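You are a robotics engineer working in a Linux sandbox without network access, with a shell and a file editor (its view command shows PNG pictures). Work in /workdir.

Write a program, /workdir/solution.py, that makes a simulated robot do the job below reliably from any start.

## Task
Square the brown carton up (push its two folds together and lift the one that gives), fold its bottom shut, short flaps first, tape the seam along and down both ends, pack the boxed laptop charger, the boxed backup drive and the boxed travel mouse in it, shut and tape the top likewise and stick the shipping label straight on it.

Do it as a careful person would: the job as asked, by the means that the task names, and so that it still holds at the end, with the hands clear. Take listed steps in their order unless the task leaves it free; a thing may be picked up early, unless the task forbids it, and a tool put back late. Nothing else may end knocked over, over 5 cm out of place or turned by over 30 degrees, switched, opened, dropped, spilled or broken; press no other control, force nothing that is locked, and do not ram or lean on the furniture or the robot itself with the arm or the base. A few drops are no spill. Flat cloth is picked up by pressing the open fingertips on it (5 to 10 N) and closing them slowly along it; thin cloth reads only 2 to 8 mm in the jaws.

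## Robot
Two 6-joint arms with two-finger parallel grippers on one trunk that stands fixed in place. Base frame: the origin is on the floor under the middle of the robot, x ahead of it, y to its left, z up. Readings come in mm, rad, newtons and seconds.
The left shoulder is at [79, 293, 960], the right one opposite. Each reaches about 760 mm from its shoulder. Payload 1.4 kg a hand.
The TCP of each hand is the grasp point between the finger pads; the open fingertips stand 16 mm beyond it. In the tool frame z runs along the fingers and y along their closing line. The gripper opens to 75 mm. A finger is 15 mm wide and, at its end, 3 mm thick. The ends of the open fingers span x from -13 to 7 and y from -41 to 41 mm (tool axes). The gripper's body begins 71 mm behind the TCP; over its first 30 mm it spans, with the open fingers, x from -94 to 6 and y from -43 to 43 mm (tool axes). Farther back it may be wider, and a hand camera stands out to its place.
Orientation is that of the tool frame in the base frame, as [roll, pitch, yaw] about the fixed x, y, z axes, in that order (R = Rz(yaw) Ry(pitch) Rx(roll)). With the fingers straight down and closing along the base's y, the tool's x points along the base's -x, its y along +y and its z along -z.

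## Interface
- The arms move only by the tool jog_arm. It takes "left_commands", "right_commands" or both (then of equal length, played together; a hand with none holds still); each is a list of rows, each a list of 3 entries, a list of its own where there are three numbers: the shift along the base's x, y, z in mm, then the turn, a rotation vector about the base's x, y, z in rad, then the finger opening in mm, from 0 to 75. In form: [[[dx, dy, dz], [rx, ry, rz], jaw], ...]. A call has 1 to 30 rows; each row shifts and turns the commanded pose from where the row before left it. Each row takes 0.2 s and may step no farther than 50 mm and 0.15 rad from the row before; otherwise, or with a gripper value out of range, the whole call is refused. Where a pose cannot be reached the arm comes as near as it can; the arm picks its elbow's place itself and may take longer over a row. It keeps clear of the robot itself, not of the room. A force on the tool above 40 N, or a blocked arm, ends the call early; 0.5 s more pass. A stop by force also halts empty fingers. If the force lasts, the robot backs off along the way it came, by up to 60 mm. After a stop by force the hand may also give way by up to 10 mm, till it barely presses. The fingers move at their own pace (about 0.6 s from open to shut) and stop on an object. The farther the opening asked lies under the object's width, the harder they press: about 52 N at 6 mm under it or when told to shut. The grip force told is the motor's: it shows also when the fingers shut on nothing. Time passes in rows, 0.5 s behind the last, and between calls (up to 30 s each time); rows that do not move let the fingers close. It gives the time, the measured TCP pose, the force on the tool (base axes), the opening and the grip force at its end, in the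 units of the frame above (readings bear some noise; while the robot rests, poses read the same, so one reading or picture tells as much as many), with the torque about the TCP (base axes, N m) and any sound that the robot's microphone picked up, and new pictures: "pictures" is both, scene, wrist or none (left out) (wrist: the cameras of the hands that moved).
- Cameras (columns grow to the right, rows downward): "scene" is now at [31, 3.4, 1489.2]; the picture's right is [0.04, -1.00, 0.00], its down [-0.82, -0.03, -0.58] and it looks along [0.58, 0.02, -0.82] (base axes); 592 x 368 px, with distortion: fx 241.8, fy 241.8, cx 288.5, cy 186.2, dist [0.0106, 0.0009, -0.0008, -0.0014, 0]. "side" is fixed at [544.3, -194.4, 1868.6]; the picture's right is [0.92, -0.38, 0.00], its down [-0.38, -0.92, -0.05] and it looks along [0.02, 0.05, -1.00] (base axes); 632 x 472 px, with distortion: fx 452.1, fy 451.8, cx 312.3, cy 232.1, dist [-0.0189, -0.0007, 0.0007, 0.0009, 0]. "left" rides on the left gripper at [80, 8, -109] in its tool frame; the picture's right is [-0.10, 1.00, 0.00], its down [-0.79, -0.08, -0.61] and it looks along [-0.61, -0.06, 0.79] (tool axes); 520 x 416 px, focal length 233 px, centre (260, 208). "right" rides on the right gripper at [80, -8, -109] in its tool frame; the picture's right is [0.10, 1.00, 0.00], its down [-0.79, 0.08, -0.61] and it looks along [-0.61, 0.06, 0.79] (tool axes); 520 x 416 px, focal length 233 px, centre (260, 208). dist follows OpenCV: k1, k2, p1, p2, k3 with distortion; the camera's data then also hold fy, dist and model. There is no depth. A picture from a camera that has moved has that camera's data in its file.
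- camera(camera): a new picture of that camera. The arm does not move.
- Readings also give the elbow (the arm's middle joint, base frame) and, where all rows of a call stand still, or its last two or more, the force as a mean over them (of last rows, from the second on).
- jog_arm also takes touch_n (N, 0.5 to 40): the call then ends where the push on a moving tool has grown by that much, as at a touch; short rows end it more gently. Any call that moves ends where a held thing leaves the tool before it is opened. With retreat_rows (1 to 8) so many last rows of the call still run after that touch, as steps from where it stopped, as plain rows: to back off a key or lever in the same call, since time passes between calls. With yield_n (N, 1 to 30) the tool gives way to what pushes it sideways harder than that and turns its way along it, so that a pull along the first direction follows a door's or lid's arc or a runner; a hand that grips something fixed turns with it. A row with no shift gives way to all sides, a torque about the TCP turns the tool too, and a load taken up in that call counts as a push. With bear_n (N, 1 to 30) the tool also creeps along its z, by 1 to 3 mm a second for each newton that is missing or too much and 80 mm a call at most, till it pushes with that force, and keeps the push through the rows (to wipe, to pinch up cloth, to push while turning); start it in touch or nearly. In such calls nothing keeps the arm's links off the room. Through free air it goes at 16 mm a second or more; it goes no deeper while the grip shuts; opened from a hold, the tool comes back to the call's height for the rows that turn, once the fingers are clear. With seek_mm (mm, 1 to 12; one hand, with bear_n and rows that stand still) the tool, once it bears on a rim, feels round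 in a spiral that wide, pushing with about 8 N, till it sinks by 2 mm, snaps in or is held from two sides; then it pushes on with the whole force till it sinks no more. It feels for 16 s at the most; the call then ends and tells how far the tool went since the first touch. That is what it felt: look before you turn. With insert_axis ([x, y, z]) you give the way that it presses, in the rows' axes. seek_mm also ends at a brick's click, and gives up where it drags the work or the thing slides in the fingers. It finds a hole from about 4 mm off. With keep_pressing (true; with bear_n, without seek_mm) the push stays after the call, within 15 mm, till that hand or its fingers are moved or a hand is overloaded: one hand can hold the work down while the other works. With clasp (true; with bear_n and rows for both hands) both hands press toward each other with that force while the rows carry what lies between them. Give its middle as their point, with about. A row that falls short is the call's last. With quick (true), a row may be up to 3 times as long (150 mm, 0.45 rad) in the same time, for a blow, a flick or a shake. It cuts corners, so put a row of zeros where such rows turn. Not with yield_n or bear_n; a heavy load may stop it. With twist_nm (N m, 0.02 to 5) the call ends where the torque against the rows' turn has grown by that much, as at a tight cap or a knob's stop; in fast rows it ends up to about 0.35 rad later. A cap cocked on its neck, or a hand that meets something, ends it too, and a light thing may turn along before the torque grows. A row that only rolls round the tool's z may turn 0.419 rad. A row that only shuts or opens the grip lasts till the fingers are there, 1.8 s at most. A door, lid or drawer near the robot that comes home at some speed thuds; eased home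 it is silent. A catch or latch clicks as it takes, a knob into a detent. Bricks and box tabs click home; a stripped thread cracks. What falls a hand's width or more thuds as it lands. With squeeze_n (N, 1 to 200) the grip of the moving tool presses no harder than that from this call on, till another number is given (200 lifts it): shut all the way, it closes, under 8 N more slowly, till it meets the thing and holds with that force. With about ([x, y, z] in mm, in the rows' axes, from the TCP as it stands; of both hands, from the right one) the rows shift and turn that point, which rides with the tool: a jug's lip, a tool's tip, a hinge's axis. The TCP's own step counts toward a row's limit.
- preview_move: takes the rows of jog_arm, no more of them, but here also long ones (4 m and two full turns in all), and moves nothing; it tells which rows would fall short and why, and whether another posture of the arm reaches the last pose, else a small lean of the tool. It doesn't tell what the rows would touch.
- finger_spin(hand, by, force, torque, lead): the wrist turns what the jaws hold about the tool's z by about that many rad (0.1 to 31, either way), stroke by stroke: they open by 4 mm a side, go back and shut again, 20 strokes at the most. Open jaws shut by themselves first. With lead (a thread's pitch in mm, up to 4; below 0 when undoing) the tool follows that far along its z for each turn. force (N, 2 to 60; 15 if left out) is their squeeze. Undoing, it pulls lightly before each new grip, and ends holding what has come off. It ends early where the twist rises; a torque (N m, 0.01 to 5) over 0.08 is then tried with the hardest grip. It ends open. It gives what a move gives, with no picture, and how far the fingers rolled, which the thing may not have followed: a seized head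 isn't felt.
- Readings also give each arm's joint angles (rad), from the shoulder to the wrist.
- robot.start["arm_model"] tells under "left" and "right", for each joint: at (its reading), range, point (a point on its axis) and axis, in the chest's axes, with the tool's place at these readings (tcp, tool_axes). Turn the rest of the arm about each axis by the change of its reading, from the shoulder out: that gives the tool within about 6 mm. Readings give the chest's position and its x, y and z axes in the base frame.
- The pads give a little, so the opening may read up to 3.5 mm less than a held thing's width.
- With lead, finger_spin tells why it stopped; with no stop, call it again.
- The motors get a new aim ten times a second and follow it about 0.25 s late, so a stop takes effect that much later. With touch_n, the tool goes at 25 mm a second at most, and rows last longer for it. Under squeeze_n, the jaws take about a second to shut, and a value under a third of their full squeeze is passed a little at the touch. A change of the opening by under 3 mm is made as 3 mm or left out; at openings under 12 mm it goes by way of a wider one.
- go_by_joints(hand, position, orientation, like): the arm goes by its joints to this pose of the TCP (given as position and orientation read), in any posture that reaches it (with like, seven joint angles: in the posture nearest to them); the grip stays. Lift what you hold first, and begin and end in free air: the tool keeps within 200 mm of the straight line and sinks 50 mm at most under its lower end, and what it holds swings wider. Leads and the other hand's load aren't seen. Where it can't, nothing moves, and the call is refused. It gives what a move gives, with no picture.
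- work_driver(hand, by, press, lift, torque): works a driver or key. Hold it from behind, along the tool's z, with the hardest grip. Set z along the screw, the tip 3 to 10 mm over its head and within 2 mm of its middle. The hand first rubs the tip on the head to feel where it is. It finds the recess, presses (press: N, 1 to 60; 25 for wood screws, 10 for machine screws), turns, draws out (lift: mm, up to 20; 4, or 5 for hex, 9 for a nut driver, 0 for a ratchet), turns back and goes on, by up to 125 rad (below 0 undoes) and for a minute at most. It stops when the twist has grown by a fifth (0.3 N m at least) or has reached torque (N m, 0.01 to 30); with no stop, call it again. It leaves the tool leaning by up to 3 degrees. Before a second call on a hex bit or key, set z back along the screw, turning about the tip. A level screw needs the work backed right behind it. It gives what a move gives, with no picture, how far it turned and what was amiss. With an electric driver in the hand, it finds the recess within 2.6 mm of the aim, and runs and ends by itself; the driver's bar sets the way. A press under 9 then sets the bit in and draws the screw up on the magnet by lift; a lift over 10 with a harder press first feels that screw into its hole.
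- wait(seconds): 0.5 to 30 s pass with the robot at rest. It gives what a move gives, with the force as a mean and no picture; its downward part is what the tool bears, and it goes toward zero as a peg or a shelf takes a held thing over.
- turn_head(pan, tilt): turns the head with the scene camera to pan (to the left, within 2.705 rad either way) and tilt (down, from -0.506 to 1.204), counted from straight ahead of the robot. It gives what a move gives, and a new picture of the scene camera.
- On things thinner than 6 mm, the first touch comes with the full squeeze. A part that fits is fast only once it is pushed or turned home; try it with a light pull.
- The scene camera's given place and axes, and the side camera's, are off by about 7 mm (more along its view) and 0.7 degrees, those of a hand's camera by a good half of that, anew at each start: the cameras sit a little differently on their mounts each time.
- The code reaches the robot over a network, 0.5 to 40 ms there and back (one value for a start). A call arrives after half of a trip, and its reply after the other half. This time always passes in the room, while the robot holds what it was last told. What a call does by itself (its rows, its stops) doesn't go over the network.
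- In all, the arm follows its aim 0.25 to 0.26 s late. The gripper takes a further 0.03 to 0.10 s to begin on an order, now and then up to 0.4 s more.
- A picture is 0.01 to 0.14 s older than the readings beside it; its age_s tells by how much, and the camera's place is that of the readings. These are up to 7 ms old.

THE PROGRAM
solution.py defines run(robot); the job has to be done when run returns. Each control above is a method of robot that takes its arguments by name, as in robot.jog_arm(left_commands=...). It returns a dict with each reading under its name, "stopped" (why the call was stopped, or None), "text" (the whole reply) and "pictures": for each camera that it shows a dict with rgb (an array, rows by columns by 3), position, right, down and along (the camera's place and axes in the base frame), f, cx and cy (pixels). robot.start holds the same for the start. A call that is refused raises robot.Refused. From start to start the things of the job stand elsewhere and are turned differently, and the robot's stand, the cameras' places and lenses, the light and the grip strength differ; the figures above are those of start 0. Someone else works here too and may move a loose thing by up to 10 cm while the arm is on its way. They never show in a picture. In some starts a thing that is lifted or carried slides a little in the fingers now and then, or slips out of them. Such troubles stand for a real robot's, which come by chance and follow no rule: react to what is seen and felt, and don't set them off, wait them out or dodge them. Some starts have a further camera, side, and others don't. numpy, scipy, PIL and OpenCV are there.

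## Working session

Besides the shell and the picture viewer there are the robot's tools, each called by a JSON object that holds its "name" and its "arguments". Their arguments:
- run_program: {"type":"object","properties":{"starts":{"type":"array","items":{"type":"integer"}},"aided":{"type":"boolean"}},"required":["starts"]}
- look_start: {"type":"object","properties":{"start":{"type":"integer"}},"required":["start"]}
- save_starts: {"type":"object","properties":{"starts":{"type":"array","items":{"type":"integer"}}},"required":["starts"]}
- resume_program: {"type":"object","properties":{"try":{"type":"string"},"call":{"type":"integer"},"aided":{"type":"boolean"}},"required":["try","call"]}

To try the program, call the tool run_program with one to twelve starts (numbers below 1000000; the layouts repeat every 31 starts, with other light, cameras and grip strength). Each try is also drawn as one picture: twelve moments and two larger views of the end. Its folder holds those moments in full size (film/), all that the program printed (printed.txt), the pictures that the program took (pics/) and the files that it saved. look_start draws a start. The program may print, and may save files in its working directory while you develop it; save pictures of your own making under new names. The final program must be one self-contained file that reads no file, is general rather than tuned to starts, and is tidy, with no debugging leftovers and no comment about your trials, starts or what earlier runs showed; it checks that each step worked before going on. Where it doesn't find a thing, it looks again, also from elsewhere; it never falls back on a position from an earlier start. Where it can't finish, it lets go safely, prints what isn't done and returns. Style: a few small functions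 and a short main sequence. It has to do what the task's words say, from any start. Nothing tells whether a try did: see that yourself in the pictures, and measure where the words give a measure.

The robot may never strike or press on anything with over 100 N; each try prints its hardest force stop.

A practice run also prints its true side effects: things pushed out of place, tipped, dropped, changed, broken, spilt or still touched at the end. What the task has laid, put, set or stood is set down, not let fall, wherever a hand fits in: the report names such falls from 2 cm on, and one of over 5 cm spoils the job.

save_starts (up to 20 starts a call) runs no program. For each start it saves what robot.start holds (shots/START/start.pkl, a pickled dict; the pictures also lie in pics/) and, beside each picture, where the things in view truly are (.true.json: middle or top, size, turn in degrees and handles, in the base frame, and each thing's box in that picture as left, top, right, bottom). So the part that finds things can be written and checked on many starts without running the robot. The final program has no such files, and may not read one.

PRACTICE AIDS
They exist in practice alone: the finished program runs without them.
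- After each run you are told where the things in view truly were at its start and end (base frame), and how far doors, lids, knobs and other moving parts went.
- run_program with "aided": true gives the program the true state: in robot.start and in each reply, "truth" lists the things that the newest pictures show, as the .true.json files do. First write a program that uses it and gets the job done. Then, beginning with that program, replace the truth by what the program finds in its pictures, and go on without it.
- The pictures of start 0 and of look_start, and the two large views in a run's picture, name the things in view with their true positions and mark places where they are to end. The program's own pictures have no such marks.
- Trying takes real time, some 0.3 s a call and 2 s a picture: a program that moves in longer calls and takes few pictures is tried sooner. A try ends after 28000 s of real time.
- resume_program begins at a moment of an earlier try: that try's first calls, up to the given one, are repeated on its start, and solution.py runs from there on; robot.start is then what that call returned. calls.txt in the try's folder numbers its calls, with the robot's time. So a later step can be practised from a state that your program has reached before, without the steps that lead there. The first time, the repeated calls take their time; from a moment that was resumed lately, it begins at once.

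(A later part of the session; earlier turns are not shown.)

{"name": "run_program", "arguments": {"starts": [1,2,4,8,13,17,22,27], "aided": true}}

```text
start 1: the program ran to its end; ended at 100 s after 41 calls; force stops 0; side effects: none; picture: runs/031_start1/film.png
truly, at the start (base frame, mm): brown carton middle [450.0, -115.0, 742.0], turned -90.0 degrees; boxed laptop charger middle [350.0, 186.0, 757.0], turned 62.0 degrees; brown carton inside top [410.0, -115.0, 818.0], turned -90.0 degrees; boxed backup drive middle [489.0, 132.0, 752.0], turned -122.0 degrees; boxed travel mouse middle [402.0, 323.0, 758.0], turned 32.0 degrees; shipping label middle [614.0, 120.0, 815.0], turned -90.0 degrees; brown carton left bottom flap middle [370.0, -85.0, 748.0], turned to 0.0 degrees (shut 90.0, open 0.0); brown carton front bottom flap middle [366.0, -115.0, 742.0], turned to 0.0 degrees (shut 90.0, open 0.0); brown carton left wall middle [450.0, -85.0, 748.0], turned to 2.0 degrees (shut 90.0, open 0.0); brown carton back bottom flap middle [366.0, -265.0, 751.0], turned to 0.0 degrees (shut 90.0, open 0.0); brown carton back wall middle [450.0, -265.0, 751.0], turned to 178.0 degrees (shut 90.0, open 0.0); brown carton left top flap middle [530.0, -85.0, 748.0], turned to 0.0 degrees (shut 90.0, open 0.0); brown carton front top flap middle [534.0, -115.0, 742.0], turned to 0.0 degrees (shut 90.0, open 0.0); brown carton back top flap middle [534.0, -265.0, 751.0], turned to 0.0 degrees (shut 90.0, open 0.0); label feeder middle [640.0, 120.0, 777.0], turned -90.0 degrees
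truly, at the end (base frame, mm): brown carton middle [450.0, -115.0, 742.0], turned -90.0 degrees; boxed laptop charger middle [350.0, 186.0, 757.0], turned 62.0 degrees; brown carton inside top [410.0, -115.0, 818.0], turned -90.0 degrees; boxed backup drive middle [489.0, 132.0, 752.0], turned -122.0 degrees; boxed travel mouse middle [402.0, 323.0, 758.0], turned 32.0 degrees; shipping label middle [614.0, 120.0, 815.0], turned -90.0 degrees; brown carton back wall middle [450.0, -265.0, 751.0], turned to 178.0 degrees (shut 90.0, open 0.0); brown carton back bottom flap middle [366.0, -265.0, 751.0], turned to 0.0 degrees (shut 90.0, open 0.0)
truly, parts that move: brown carton left bottom flap turns from 90 (shut) to 0 (open) degrees: 0 at the start, 0 to 0 on the way, 0 at the end; brown carton front bottom flap turns from 90 (shut) to 0 (open) degrees: 0 at the start, 0 to 0 on the way, 0 at the end; brown carton left wall turns from 90 (shut) to 0 (open) degrees: 2 at the start, 2 to 2 on the way, 2 at the end; brown carton back bottom flap turns from 90 (shut) to 0 (open) degrees: 0 at the start, 0 to 0 on the way, 0 at the end; brown carton back wall turns from 90 (shut) to 0 (open) degrees: 178 at the start, 178 to 178 on the way, 178 at the end; brown carton left top flap turns from 90 (shut) to 0 (open) degrees: 0 at the start, 0 to 0 on the way, 0 at the end; brown carton front top flap turns from 90 (shut) to 0 (open) degrees: 0 at the start, 0 to 0 on the way, 0 at the end; brown carton back top flap turns from 90 (shut) to 0 (open) degrees: 0 at the start, 0 to 0 on the way, 0 at the end

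start 2: the program ran to its end; ended at 99 s after 41 calls; force stops 0; side effects: none; picture: runs/031_start2/film.png
truly, at the start (base frame, mm): brown carton middle [477.0, -145.0, 742.0], turned -115.0 degrees; boxed laptop charger middle [405.0, 26.0, 757.0], turned 12.0 degrees; brown carton inside top [441.0, -128.0, 818.0], turned -115.0 degrees; boxed backup drive middle [463.0, 131.0, 752.0], turned 98.0 degrees; boxed travel mouse middle [397.0, 286.0, 758.0], turned -178.0 degrees; shipping label middle [585.0, 103.0, 815.0], turned -60.0 degrees; brown carton front bottom flap middle [401.0, -109.0, 742.0], turned to 0.0 degrees (shut 90.0, open 0.0); brown carton left bottom flap middle [418.0, -84.0, 748.0], turned to 0.0 degrees (shut 90.0, open 0.0); brown carton back bottom flap middle [337.0, -244.0, 751.0], turned to 0.0 degrees (shut 90.0, open 0.0); brown carton left wall middle [490.0, -118.0, 748.0], turned to 2.0 degrees (shut 90.0, open 0.0); brown carton back wall middle [413.0, -280.0, 751.0], turned to 178.0 degrees (shut 90.0, open 0.0); label feeder middle [608.0, 116.0, 777.0], turned -60.0 degrees; brown carton left top flap middle [562.0, -152.0, 748.0], turned to 0.0 degrees (shut 90.0, open 0.0); brown carton front top flap middle [553.0, -181.0, 742.0], turned to 0.0 degrees (shut 90.0, open 0.0); brown carton back top flap middle [488.0, -316.0, 751.0], turned to 0.0 degrees (shut 90.0, open 0.0)
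truly, at the end (base frame, mm): brown carton middle [477.0, -145.0, 742.0], turned -115.0 degrees; boxed laptop charger middle [405.0, 26.0, 757.0], turned 12.0 degrees; brown carton inside top [441.0, -128.0, 818.0], turned -115.0 degrees; boxed backup drive middle [463.0, 131.0, 752.0], turned 98.0 degrees; boxed travel mouse middle [397.0, 286.0, 758.0], turned -178.0 degrees; shipping label middle [585.0, 103.0, 815.0], turned -60.0 degrees; brown carton back wall middle [413.0, -280.0, 751.0], turned to 178.0 degrees (shut 90.0, open 0.0); brown carton back top flap middle [488.0, -316.0, 751.0], turned to 0.0 degrees (shut 90.0, open 0.0); brown carton back bottom flap middle [337.0, -244.0, 751.0], turned to 0.0 degrees (shut 90.0, open 0.0)
truly, parts that move: brown carton front bottom flap turns from 90 (shut) to 0 (open) degrees: 0 at the start, 0 to 0 on the way, 0 at the end; brown carton left bottom flap turns from 90 (shut) to 0 (open) degrees: 0 at the start, 0 to 0 on the way, 0 at the end; brown carton back bottom flap turns from 90 (shut) to 0 (open) degrees: 0 at the start, 0 to 0 on the way, 0 at the end; brown carton left wall turns from 90 (shut) to 0 (open) degrees: 2 at the start, 2 to 2 on the way, 2 at the end; brown carton back wall turns from 90 (shut) to 0 (open) degrees: 178 at the start, 178 to 178 on the way, 178 at the end; brown carton left top flap turns from 90 (shut) to 0 (open) degrees: 0 at the start, 0 to 0 on the way, 0 at the end; brown carton front top flap turns from 90 (shut) to 0 (open) degrees: 0 at the start, 0 to 0 on the way, 0 at the end; brown carton back top flap turns from 90 (shut) to 0 (open) degrees: 0 at the start, 0 to 0 on the way, 0 at the end

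start 4: the program ran to its end; ended at 100 s after 41 calls; force stops 0; side effects: none; picture: runs/031_start4/film.png
truly, at the start (base frame, mm): brown carton middle [406.0, -187.0, 742.0], turned -10.0 degrees; boxed laptop charger middle [312.0, 122.0, 757.0], turned -100.0 degrees; brown carton inside top [398.0, -226.0, 818.0], turned -10.0 degrees; boxed backup drive middle [434.0, 49.0, 752.0], turned 159.0 degrees; boxed travel mouse middle [388.0, 264.0, 758.0], turned 126.0 degrees; shipping label middle [547.0, 96.0, 815.0], turned -97.0 degrees; brown carton left wall middle [376.0, -181.0, 748.0], turned to 2.0 degrees (shut 90.0, open 0.0); brown carton left bottom flap middle [361.0, -260.0, 748.0], turned to 0.0 degrees (shut 90.0, open 0.0); brown carton left top flap middle [390.0, -103.0, 748.0], turned to 0.0 degrees (shut 90.0, open 0.0); brown carton front bottom flap middle [390.0, -269.0, 742.0], turned to 0.0 degrees (shut 90.0, open 0.0); brown carton front top flap middle [421.0, -104.0, 742.0], turned to 0.0 degrees (shut 90.0, open 0.0); brown carton back wall middle [553.0, -214.0, 751.0], turned to 178.0 degrees (shut 90.0, open 0.0); brown carton back bottom flap middle [538.0, -297.0, 751.0], turned to 0.0 degrees (shut 90.0, open 0.0); brown carton back top flap middle [568.0, -132.0, 751.0], turned to 0.0 degrees (shut 90.0, open 0.0); label feeder middle [573.0, 93.0, 777.0], turned -97.0 degrees
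truly, at the end (base frame, mm): boxed laptop charger middle [312.0, 122.0, 757.0], turned -100.0 degrees; brown carton inside top [398.0, -226.0, 818.0], turned -10.0 degrees; boxed backup drive middle [434.0, 49.0, 752.0], turned 159.0 degrees; boxed travel mouse middle [388.0, 264.0, 758.0], turned 126.0 degrees; shipping label middle [547.0, 96.0, 815.0], turned -97.0 degrees; brown carton left bottom flap middle [361.0, -260.0, 748.0], turned to 0.0 degrees (shut 90.0, open 0.0); brown carton front bottom flap middle [390.0, -269.0, 742.0], turned to 0.0 degrees (shut 90.0, open 0.0); brown carton back bottom flap middle [538.0, -297.0, 751.0], turned to 0.0 degrees (shut 90.0, open 0.0)
truly, parts that move: brown carton left wall turns from 90 (shut) to 0 (open) degrees: 2 at the start, 2 to 2 on the way, 2 at the end; brown carton left bottom flap turns from 90 (shut) to 0 (open) degrees: 0 at the start, 0 to 0 on the way, 0 at the end; brown carton left top flap turns from 90 (shut) to 0 (open) degrees: 0 at the start, 0 to 0 on the way, 0 at the end; brown carton front bottom flap turns from 90 (shut) to 0 (open) degrees: 0 at the start, 0 to 0 on the way, 0 at the end; brown carton front top flap turns from 90 (shut) to 0 (open) degrees: 0 at the start, 0 to 0 on the way, 0 at the end; brown carton back wall turns from 90 (shut) to 0 (open) degrees: 178 at the start, 178 to 178 on the way, 178 at the end; brown carton back bottom flap turns from 90 (shut) to 0 (open) degrees: 0 at the start, 0 to 0 on the way, 0 at the end; brown carton back top flap turns from 90 (shut) to 0 (open) degrees: 0 at the start, 0 to 0 on the way, 0 at the end

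start 8: the program ran to its end; ended at 101 s after 41 calls; force stops 0; side effects: none; picture: runs/031_start8/film.png
truly, at the start (base frame, mm): boxed laptop charger middle [416.0, 116.0, 757.0], turned -70.0 degrees; brown carton inside top [428.0, -145.0, 818.0], turned -101.0 degrees; boxed backup drive middle [539.0, 38.0, 752.0], turned 152.0 degrees; boxed travel mouse middle [456.0, 250.0, 758.0], turned -77.0 degrees; shipping label middle [672.0, 68.0, 815.0], turned -84.0 degrees; brown carton back bottom flap middle [355.0, -283.0, 751.0], turned to 0.0 degrees (shut 90.0, open 0.0); brown carton front bottom flap middle [385.0, -136.0, 742.0], turned to 0.0 degrees (shut 90.0, open 0.0); brown carton left bottom flap middle [395.0, -107.0, 748.0], turned to 0.0 degrees (shut 90.0, open 0.0); brown carton back wall middle [437.0, -300.0, 751.0], turned to 178.0 degrees (shut 90.0, open 0.0); brown carton left wall middle [473.0, -123.0, 748.0], turned to 2.0 degrees (shut 90.0, open 0.0); brown carton back top flap middle [520.0, -316.0, 751.0], turned to 0.0 degrees (shut 90.0, open 0.0); brown carton front top flap middle [549.0, -169.0, 742.0], turned to 0.0 degrees (shut 90.0, open 0.0); brown carton left top flap middle [551.0, -139.0, 748.0], turned to 0.0 degrees (shut 90.0, open 0.0)
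truly, at the end (base frame, mm): brown carton middle [467.0, -153.0, 742.0], turned -101.0 degrees; boxed laptop charger middle [416.0, 116.0, 757.0], turned -70.0 degrees; brown carton inside top [428.0, -145.0, 818.0], turned -101.0 degrees; boxed backup drive middle [539.0, 38.0, 752.0], turned 152.0 degrees; boxed travel mouse middle [456.0, 250.0, 758.0], turned -77.0 degrees; shipping label middle [672.0, 68.0, 815.0], turned -84.0 degrees; brown carton back wall middle [437.0, -300.0, 751.0], turned to 178.0 degrees (shut 90.0, open 0.0); brown carton back bottom flap middle [355.0, -283.0, 751.0], turned to 0.0 degrees (shut 90.0, open 0.0)
truly, parts that move: brown carton back bottom flap turns from 90 (shut) to 0 (open) degrees: 0 at the start, 0 to 0 on the way, 0 at the end; brown carton front bottom flap turns from 90 (shut) to 0 (open) degrees: 0 at the start, 0 to 0 on the way, 0 at the end; brown carton left bottom flap turns from 90 (shut) to 0 (open) degrees: 0 at the start, 0 to 0 on the way, 0 at the end; brown carton back wall turns from 90 (shut) to 0 (open) degrees: 178 at the start, 178 to 178 on the way, 178 at the end; brown carton left wall turns from 90 (shut) to 0 (open) degrees: 2 at the start, 2 to 2 on the way, 2 at the end; brown carton back top flap turns from 90 (shut) to 0 (open) degrees: 0 at the start, 0 to 0 on the way, 0 at the end; brown carton front top flap turns from 90 (shut) to 0 (open) degrees: 0 at the start, 0 to 0 on the way, 0 at the end; brown carton left top flap turns from 90 (shut) to 0 (open) degrees: 0 at the start, 0 to 0 on the way, 0 at the end

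start 13: the program ran to its end; ended at 100 s after 41 calls; force stops 0; side effects: none; picture: runs/031_start13/film.png
truly, at the start (base frame, mm): boxed laptop charger middle [324.0, 47.0, 757.0], turned -87.0 degrees; brown carton inside top [420.0, -121.0, 818.0], turned -131.0 degrees; boxed backup drive middle [408.0, 85.0, 752.0], turned -102.0 degrees; boxed travel mouse middle [334.0, 256.0, 758.0], turned -113.0 degrees; shipping label middle [535.0, 115.0, 815.0], turned -72.0 degrees; brown carton back bottom flap middle [288.0, -204.0, 751.0], turned to 0.0 degrees (shut 90.0, open 0.0); brown carton front bottom flap middle [387.0, -92.0, 742.0], turned to 0.0 degrees (shut 90.0, open 0.0); brown carton left bottom flap middle [410.0, -72.0, 748.0], turned to 0.0 degrees (shut 90.0, open 0.0); brown carton right bottom flap middle [271.0, -230.0, 744.0], turned to -0.0 degrees (shut 90.0, open 0.0); brown carton back wall middle [351.0, -260.0, 751.0], turned to 178.0 degrees (shut 90.0, open 0.0); brown carton left wall middle [470.0, -125.0, 748.0], turned to 2.0 degrees (shut 90.0, open 0.0); brown carton back top flap middle [414.0, -315.0, 751.0], turned to 0.0 degrees (shut 90.0, open 0.0); label feeder middle [560.0, 123.0, 777.0], turned -72.0 degrees; brown carton front top flap middle [513.0, -203.0, 742.0], turned to 0.0 degrees (shut 90.0, open 0.0); brown carton left top flap middle [530.0, -177.0, 748.0], turned to 0.0 degrees (shut 90.0, open 0.0)
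truly, at the end (base frame, mm): brown carton middle [450.0, -147.0, 742.0], turned -131.0 degrees; boxed laptop charger middle [324.0, 47.0, 757.0], turned -87.0 degrees; brown carton inside top [420.0, -121.0, 818.0], turned -131.0 degrees; boxed backup drive middle [408.0, 85.0, 752.0], turned -102.0 degrees; boxed travel mouse middle [334.0, 256.0, 758.0], turned -113.0 degrees; shipping label middle [535.0, 115.0, 815.0], turned -72.0 degrees; brown carton back top flap middle [414.0, -315.0, 751.0], turned to 0.0 degrees (shut 90.0, open 0.0); brown carton back wall middle [351.0, -260.0, 751.0], turned to 178.0 degrees (shut 90.0, open 0.0)
truly, parts that move: brown carton back bottom flap turns from 90 (shut) to 0 (open) degrees: 0 at the start, 0 to 0 on the way, 0 at the end; brown carton front bottom flap turns from 90 (shut) to 0 (open) degrees: 0 at the start, 0 to 0 on the way, 0 at the end; brown carton left bottom flap turns from 90 (shut) to 0 (open) degrees: 0 at the start, 0 to 0 on the way, 0 at the end; brown carton right bottom flap turns from 90 (shut) to 0 (open) degrees: -0 at the start, -0 to -0 on the way, -0 at the end; brown carton back wall turns from 90 (shut) to 0 (open) degrees: 178 at the start, 178 to 178 on the way, 178 at the end; brown carton left wall turns from 90 (shut) to 0 (open) degrees: 2 at the start, 2 to 2 on the way, 2 at the end; brown carton back top flap turns from 90 (shut) to 0 (open) degrees: 0 at the start, 0 to 0 on the way, 0 at the end; brown carton front top flap turns from 90 (shut) to 0 (open) degrees: 0 at the start, 0 to 0 on the way, 0 at the end

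start 17: the program ran to its end; ended at 100 s after 41 calls; force stops 0; side effects: none; picture: runs/031_start17/film.png
truly, at the start (base frame, mm): boxed laptop charger middle [420.0, 90.0, 757.0], turned -90.0 degrees; brown carton inside top [460.0, -198.0, 818.0], turned -72.0 degrees; boxed backup drive middle [534.0, 77.0, 752.0], turned -148.0 degrees; boxed travel mouse middle [430.0, 212.0, 758.0], turned -159.0 degrees; shipping label middle [651.0, 66.0, 815.0], turned -92.0 degrees; brown carton left bottom flap middle [412.0, -182.0, 748.0], turned to 0.0 degrees (shut 90.0, open 0.0); brown carton front bottom flap middle [418.0, -212.0, 742.0], turned to 0.0 degrees (shut 90.0, open 0.0); brown carton left wall middle [488.0, -157.0, 748.0], turned to 2.0 degrees (shut 90.0, open 0.0); brown carton back bottom flap middle [465.0, -354.0, 751.0], turned to 0.0 degrees (shut 90.0, open 0.0); brown carton back wall middle [545.0, -328.0, 751.0], turned to 178.0 degrees (shut 90.0, open 0.0); brown carton left top flap middle [564.0, -132.0, 748.0], turned to 0.0 degrees (shut 90.0, open 0.0); brown carton front top flap middle [577.0, -159.0, 742.0], turned to 0.0 degrees (shut 90.0, open 0.0); brown carton back top flap middle [624.0, -302.0, 751.0], turned to 0.0 degrees (shut 90.0, open 0.0)
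truly, at the end (base frame, mm): brown carton middle [498.0, -186.0, 742.0], turned -72.0 degrees; boxed laptop charger middle [420.0, 90.0, 757.0], turned -90.0 degrees; brown carton inside top [460.0, -198.0, 818.0], turned -72.0 degrees; boxed backup drive middle [534.0, 77.0, 752.0], turned -148.0 degrees; boxed travel mouse middle [430.0, 212.0, 758.0], turned -159.0 degrees; shipping label middle [651.0, 66.0, 815.0], turned -92.0 degrees; brown carton back bottom flap middle [465.0, -354.0, 751.0], turned to 0.0 degrees (shut 90.0, open 0.0); brown carton back wall middle [545.0, -328.0, 751.0], turned to 178.0 degrees (shut 90.0, open 0.0); brown carton front bottom flap middle [418.0, -212.0, 742.0], turned to 0.0 degrees (shut 90.0, open 0.0); brown carton left bottom flap middle [412.0, -182.0, 748.0], turned to 0.0 degrees (shut 90.0, open 0.0); brown carton left wall middle [488.0, -157.0, 748.0], turned to 2.0 degrees (shut 90.0, open 0.0)
truly, parts that move: brown carton left bottom flap turns from 90 (shut) to 0 (open) degrees: 0 at the start, 0 to 0 on the way, 0 at the end; brown carton front bottom flap turns from 90 (shut) to 0 (open) degrees: 0 at the start, 0 to 0 on the way, 0 at the end; brown carton left wall turns from 90 (shut) to 0 (open) degrees: 2 at the start, 2 to 2 on the way, 2 at the end; brown carton back bottom flap turns from 90 (shut) to 0 (open) degrees: 0 at the start, 0 to 0 on the way, 0 at the end; brown carton back wall turns from 90 (shut) to 0 (open) degrees: 178 at the start, 178 to 178 on the way, 178 at the end; brown carton left top flap turns from 90 (shut) to 0 (open) degrees: 0 at the start, 0 to 0 on the way, 0 at the end; brown carton front top flap turns from 90 (shut) to 0 (open) degrees: 0 at the start, 0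 to 0 on the way, 0 at the end; brown carton back top flap turns from 90 (shut) to 0 (open) degrees: 0 at the start, 0 to 0 on the way, 0 at the end

start 22: the program ran to its end; ended at 99 s after 41 calls; force stops 0; side effects: none; picture: runs/031_start22/film.png
truly, at the start (base frame, mm): boxed laptop charger middle [501.0, 95.0, 757.0], turned -127.0 degrees; brown carton inside top [394.0, -63.0, 818.0], turned -136.0 degrees; boxed backup drive middle [570.0, 31.0, 752.0], turned 54.0 degrees; boxed travel mouse middle [585.0, 184.0, 758.0], turned -29.0 degrees; shipping label middle [639.0, -45.0, 815.0], turned -135.0 degrees; brown carton back bottom flap middle [255.0, -134.0, 751.0], turned to 0.0 degrees (shut 90.0, open 0.0); brown carton back wall middle [313.0, -195.0, 751.0], turned to 178.0 degrees (shut 90.0, open 0.0); brown carton right bottom flap middle [236.0, -158.0, 744.0], turned to -0.0 degrees (shut 90.0, open 0.0); brown carton back top flap middle [371.0, -256.0, 751.0], turned to 0.0 degrees (shut 90.0, open 0.0); brown carton front bottom flap middle [364.0, -31.0, 742.0], turned to 0.0 degrees (shut 90.0, open 0.0); brown carton left bottom flap middle [388.0, -13.0, 748.0], turned to 0.0 degrees (shut 90.0, open 0.0); brown carton left wall middle [443.0, -71.0, 748.0], turned to 2.0 degrees (shut 90.0, open 0.0); brown carton front top flap middle [479.0, -152.0, 742.0], turned to 0.0 degrees (shut 90.0, open 0.0); brown carton left top flap middle [498.0, -129.0, 748.0], turned to 0.0 degrees (shut 90.0, open 0.0); label feeder middle [658.0, -63.0, 777.0], turned -135.0 degrees; carton leaflet middle [634.0, -379.0, 873.0], turned -140.0 degrees
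truly, at the end (base frame, mm): brown carton middle [421.0, -92.0, 742.0], turned -136.0 degrees; boxed laptop charger middle [501.0, 95.0, 757.0], turned -127.0 degrees; brown carton inside top [394.0, -63.0, 818.0], turned -136.0 degrees; boxed backup drive middle [570.0, 31.0, 752.0], turned 54.0 degrees; boxed travel mouse middle [585.0, 184.0, 758.0], turned -29.0 degrees; shipping label middle [639.0, -45.0, 815.0], turned -135.0 degrees; carton leaflet middle [634.0, -379.0, 873.0], turned -140.0 degrees; brown carton back top flap middle [371.0, -256.0, 751.0], turned to 0.0 degrees (shut 90.0, open 0.0)
truly, parts that move: brown carton back bottom flap turns from 90 (shut) to 0 (open) degrees: 0 at the start, 0 to 0 on the way, 0 at the end; brown carton back wall turns from 90 (shut) to 0 (open) degrees: 178 at the start, 178 to 178 on the way, 178 at the end; brown carton right bottom flap turns from 90 (shut) to 0 (open) degrees: -0 at the start, -0 to -0 on the way, -0 at the end; brown carton back top flap turns from 90 (shut) to 0 (open) degrees: 0 at the start, 0 to 0 on the way, 0 at the end; brown carton front bottom flap turns from 90 (shut) to 0 (open) degrees: 0 at the start, 0 to 0 on the way, 0 at the end; brown carton left bottom flap turns from 90 (shut) to 0 (open) degrees: 0 at the start, 0 to 0 on the way, 0 at the end; brown carton left wall turns from 90 (shut) to 0 (open) degrees: 2 at the start, 2 to 2 on the way, 2 at the end; brown carton front top flap turns from 90 (shut) to 0 (open) degrees: 0 at the start, 0 to 0 on the way, 0 at the end

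start 27: the program ran to its end; ended at 100 s after 41 calls; force stops 0; side effects: none; picture: runs/031_start27/film.png
truly, at the start (base frame, mm): boxed laptop charger middle [439.0, 90.0, 757.0], turned 80.0 degrees; brown carton inside top [474.0, -122.0, 818.0], turned -92.0 degrees; boxed backup drive middle [536.0, 127.0, 752.0], turned 74.0 degrees; boxed travel mouse middle [435.0, 234.0, 758.0], turned -76.0 degrees; shipping label middle [659.0, 93.0, 815.0], turned -94.0 degrees; brown carton left bottom flap middle [435.0, -91.0, 748.0], turned to 0.0 degrees (shut 90.0, open 0.0); brown carton front bottom flap middle [430.0, -120.0, 742.0], turned to 0.0 degrees (shut 90.0, open 0.0); brown carton left wall middle [515.0, -94.0, 748.0], turned to 2.0 degrees (shut 90.0, open 0.0); brown carton back bottom flap middle [424.0, -270.0, 751.0], turned to 0.0 degrees (shut 90.0, open 0.0); brown carton back wall middle [508.0, -274.0, 751.0], turned to 178.0 degrees (shut 90.0, open 0.0); brown carton left top flap middle [595.0, -97.0, 748.0], turned to 0.0 degrees (shut 90.0, open 0.0); brown carton front top flap middle [597.0, -127.0, 742.0], turned to 0.0 degrees (shut 90.0, open 0.0); brown carton back top flap middle [591.0, -277.0, 751.0], turned to 0.0 degrees (shut 90.0, open 0.0); label feeder middle [685.0, 91.0, 777.0], turned -94.0 degrees
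truly, at the end (base frame, mm): brown carton middle [514.0, -124.0, 742.0], turned -92.0 degrees; boxed laptop charger middle [439.0, 90.0, 757.0], turned 80.0 degrees; brown carton inside top [474.0, -122.0, 818.0], turned -92.0 degrees; boxed backup drive middle [536.0, 127.0, 752.0], turned 74.0 degrees; boxed travel mouse middle [435.0, 234.0, 758.0], turned -76.0 degrees; shipping label middle [659.0, 93.0, 815.0], turned -94.0 degrees; brown carton back bottom flap middle [424.0, -270.0, 751.0], turned to 0.0 degrees (shut 90.0, open 0.0)
truly, parts that move: brown carton left bottom flap turns from 90 (shut) to 0 (open) degrees: 0 at the start, 0 to 0 on the way, 0 at the end; brown carton front bottom flap turns from 90 (shut) to 0 (open) degrees: 0 at the start, 0 to 0 on the way, 0 at the end; brown carton left wall turns from 90 (shut) to 0 (open) degrees: 2 at the start, 2 to 2 on the way, 2 at the end; brown carton back bottom flap turns from 90 (shut) to 0 (open) degrees: 0 at the start, 0 to 0 on the way, 0 at the end; brown carton back wall turns from 90 (shut) to 0 (open) degrees: 178 at the start, 178 to 178 on the way, 178 at the end; brown carton left top flap turns from 90 (shut) to 0 (open) degrees: 0 at the start, 0 to 0 on the way, 0 at the end; brown carton front top flap turns from 90 (shut) to 0 (open) degrees: 0 at the start, 0 to 0 on the way, 0 at the end; brown carton back top flap turns from 90 (shut) to 0 (open) degrees: 0 at the start, 0 to 0 on the way, 0 at the end
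```

```bash
cd /workdir; tools/lg 24; grep -h TROUBLE runs/031*/log.txt
```

```text
look_arou:640 4 l [441 300 1173] e [-2 0 -3] [0 1 0] F [1 0 1] g75 
look_arou:640 4 r [441 -300 1173] e [-3 0 -3] [1 1 0] F [0 0 1] g75 
look_arou:644 8 l [522 251 913] e [-1 1 -1] [0 1 1] F [0 0 1] g75 
look_arou:644 13 l [436 -97 909] e [2 1 1] [0 -1 1] F [-2 1 0] g75 
look_arou:644 17 l [535 -140 878] e [-3 1 2] [0 0 -1] F [-3 2 0] g75 
look_arou:644 22 l [340 -62 935] e [0 -2 -4] [0 0 0] F [1 -2 0] g75 
look_arou:644 25 l [509 -103 921] e [-3 -1 -1] [0 1 0] F [-2 3 0] g75 
look_arou:644 31 l [436 -106 872] e [-1 2 -4] [1 1 -1] F [1 -1 0] g75 
look_arou:644 35 l [466 -31 896] e [-1 2 -3] [1 0 0] F [2 -1 0] g75 
look_arou:644 40 l [324 187 920] e [3 0 1] [0 0 1] F [0 -1 0] g75 
look_arou:644 46 l [350 120 905] e [-1 1 -2] [1 -1 -1] F [-1 0 0] g75 
look_arou:646 52 l [439 298 1173] e [-4 -2 -3] [-1 1 0] F [1 0 1] g75 
look_arou:644 54 r [444 -181 874] e [2 0 1] [0 -1 1] F [-1 0 0] g75 
look_arou:644 59 r [382 81 870] e [2 -1 -1] [0 -1 0] F [-3 -2 0] g75 
look_arou:644 64 r [453 -112 914] e [-2 0 -2] [0 1 0] F [2 0 0] g75 
look_arou:644 68 r [491 73 911] e [-3 0 -1] [0 0 1] F [0 0 1] g75 
look_arou:644 73 r [426 -434 891] e [2 -3 2] [0 -1 -1] F [1 0 0] g75 
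look_arou:644 78 r [363 -321 872] e [2 -3 0] [0 0 -1] F [1 0 0] g75 
look_arou:644 84 r [529 -114 890] e [2 -1 -1] [-1 0 -1] F [-3 0 0] g75 
look_arou:644 88 r [345 -445 891] e [0 2 -1] [1 0 1] F [2 0 0] g75 
look_arou:644 94 r [500 77 888] e [-3 1 0] [0 1 1] F [-2 -2 0] g75 
look_arou:646 100 r [446 -302 1179] e [2 -2 3] [-1 -1 0] F [1 0 0] g75 
MARK looked call 41 t 100.6
```

```bash
cd /workdir; ls; ls runs | tail -12; wc -l src/*.py tools/*.py; cat src/10_base.py
```

```text
build
pics
runs
shots
solution.py
src
start0
tools
v
027_start1
028_start1
029_start1
030_start1
031_start1
031_start13
031_start17
031_start2
031_start22
031_start27
031_start4
031_start8
  127 src/10_base.py
  302 src/20_sight.py
   50 src/30_things.py
  141 src/40_arms.py
   27 src/50_survey.py
   31 tools/ba0.py
   61 tools/ba1.py
   34 tools/ba2.py
   59 tools/ba3.py
   52 tools/ba4.py
   48 tools/ba5.py
   15 tools/bl.py
    3 tools/build.py
   15 tools/cam.py
   29 tools/col.py
   50 tools/design.py
   71 tools/dev.py
   44 tools/edge.py
   37 tools/exp_sq.py
   49 tools/exp_sq2.py
   23 tools/exp_tip.py
   43 tools/geo.py
   14 tools/kfit.py
   39 tools/kin.py
   44 tools/kit.py
    6 tools/last.py
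   24 tools/lay.py
   14 tools/mont.py
  102 tools/mv.py
   23 tools/s1.py
   17 tools/s2.py
   26 tools/s3.py
   20 tools/s4.py
   41 tools/steps.py
 1681 total
"""Square up a flat carton, shut and tape its bottom, pack it, shut and tape its top, label it.

Lengths are in mm, forces in N, angles in degrees (joint angles and rotation vectors in rad).
"""
from collections import namedtuple

import cv2
import numpy as np
from scipy.spatial.transform import Rotation

X, Y, Z = np.eye(3)
ZERO = np.zeros(3)
HANDS = ('left', 'right')
BENCH = 740.0


class Trouble(Exception):
    """A step did not work."""


# ---------------------------------------------------------------- geometry

def unit(v):
    return np.asarray(v, float) / np.linalg.norm(v)


def rot(vector):
    return Rotation.from_rotvec(vector).as_matrix()


def rotvec(matrix):
    return Rotation.from_matrix(matrix).as_rotvec()


def turn(axis, degrees):
    return rot(np.asarray(axis) * np.radians(degrees))


def mix(a, b, degrees):
    """Direction a, swung by an angle toward the perpendicular direction b."""
    return a * np.cos(np.radians(degrees)) + b * np.sin(np.radians(degrees))


def level(heading):
    return mix(X, Y, heading)


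def heading_of(v):
    return np.degrees(np.arctan2(v[1], v[0]))


def wrap(degrees, period=360):
    return (degrees + period / 2) % period - period / 2


def on_bench(p, height=0.0):
    return np.array([p[0], p[1], BENCH + height])


def frame(fingers, camera_side):
    """Tool frame with the fingers along one direction and the camera toward another."""
    z = unit(fingers)
    x = unit(camera_side - z * (z @ camera_side))
    return np.column_stack([x, np.cross(z, x), z])


def reaching(heading, slope, roll=0.0):
    """Tool frame whose fingers point along a heading and down by a slope, camera below."""
    ahead = level(heading)
    return frame(mix(ahead, -Z, slope), mix(-Z, -ahead, slope)) @ turn(Z, roll)


# ---------------------------------------------------------------- the arms' build

JOINT_MIN = np.array([-2.583, -1.536, 0.035, -1.536, 0.035, -2.059])
JOINT_MAX = np.array([3.019, 2.059, 3.054, 1.536, 3.107, 2.059])
STIFFNESS = np.array([330e3, 400e3, 280e3, 14e3, 12e3, 10e3])
LINKS = np.array([[0, 0, 0], [20, 0, 0], [20, 0, 264], [265, 0, 324], [339, 0, 324],
                  [374.3, 0, 324], [505.3, 0, 280.0]])
SIDE = {'left': 1, 'right': -1}
TIP = np.array([-3, 0, 16.0])


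def shoulder(hand):
    return np.array([60, 300 * SIDE[hand], 960.0])


def forward(hand, joints):
    """Points on the six joint axes and the TCP, the tool frame, and the axes."""
    side = SIDE[hand]
    points = LINKS + shoulder(hand)
    axes = np.array([-side * Z, Y, Y, Y, side * Z, -side * X])
    tool = np.column_stack([-Z, Y, X])
    for j, angle in enumerate(joints - np.array([0, 0, np.pi / 2, 0, np.pi / 2, 0])):
        step = cv2.Rodrigues(axes[j] * angle)[0]
        points[j + 1:] = points[j] + (points[j + 1:] - points[j]) @ step.T
        axes[j + 1:] = axes[j + 1:] @ step.T
        tool = step @ tool
    return points, tool, axes


def inverse(hand, tcp, tool):
    """Joint angles for a pose, and the room (degrees, or mm / 2 of reach) left to the limits."""
    side = SIDE[hand]
    wrist = tcp - tool @ [44, 0, 166.3] - shoulder(hand)
    swing = np.arctan2(wrist[1], wrist[0])
    local = rot(-swing * Z) @ tool
    pitch = np.arctan2(-local[2, 2], local[0, 2])
    pitch += 2 * np.pi * (pitch < -2)
    yaw = np.arcsin(np.clip(local[1, 2], -1, 1))
    out = np.hypot(wrist[0], wrist[1]) - 20 - 74 * np.cos(pitch)
    up = wrist[2] + 74 * np.sin(pitch)
    upper, fore, span = 264, np.hypot(245, 60), np.hypot(out, up)
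    bend = np.arccos(np.clip((span ** 2 + upper ** 2 - fore ** 2) / (2 * span * upper), -1, 1))
    lift = np.arctan2(out, up) - bend
    dip = np.arctan2(upper * np.cos(lift) - up, out - upper * np.sin(lift)) + np.arctan2(60, 245)
    rest = (rot(pitch * Y) @ rot(yaw * Z)).T @ local
    joints = np.array([-side * swing, lift, dip - lift + np.pi / 2, pitch - dip,
                       np.pi / 2 + side * yaw, -side * np.arctan2(rest[2, 1], rest[1, 1])])
    room = np.degrees(min((joints - JOINT_MIN).min(), (JOINT_MAX - joints).min()))
    return joints, min(room, (upper + fore - span) / 2)


def error_basis(joints):
    """Each joint lies off its reading by a smooth curve: this matrix times 30 unknowns."""
    waves = (np.ones(6), np.sin(joints), np.cos(joints), np.sin(2 * joints), np.cos(2 * joints))
    return np.hstack([np.diag(wave) for wave in waves])
```

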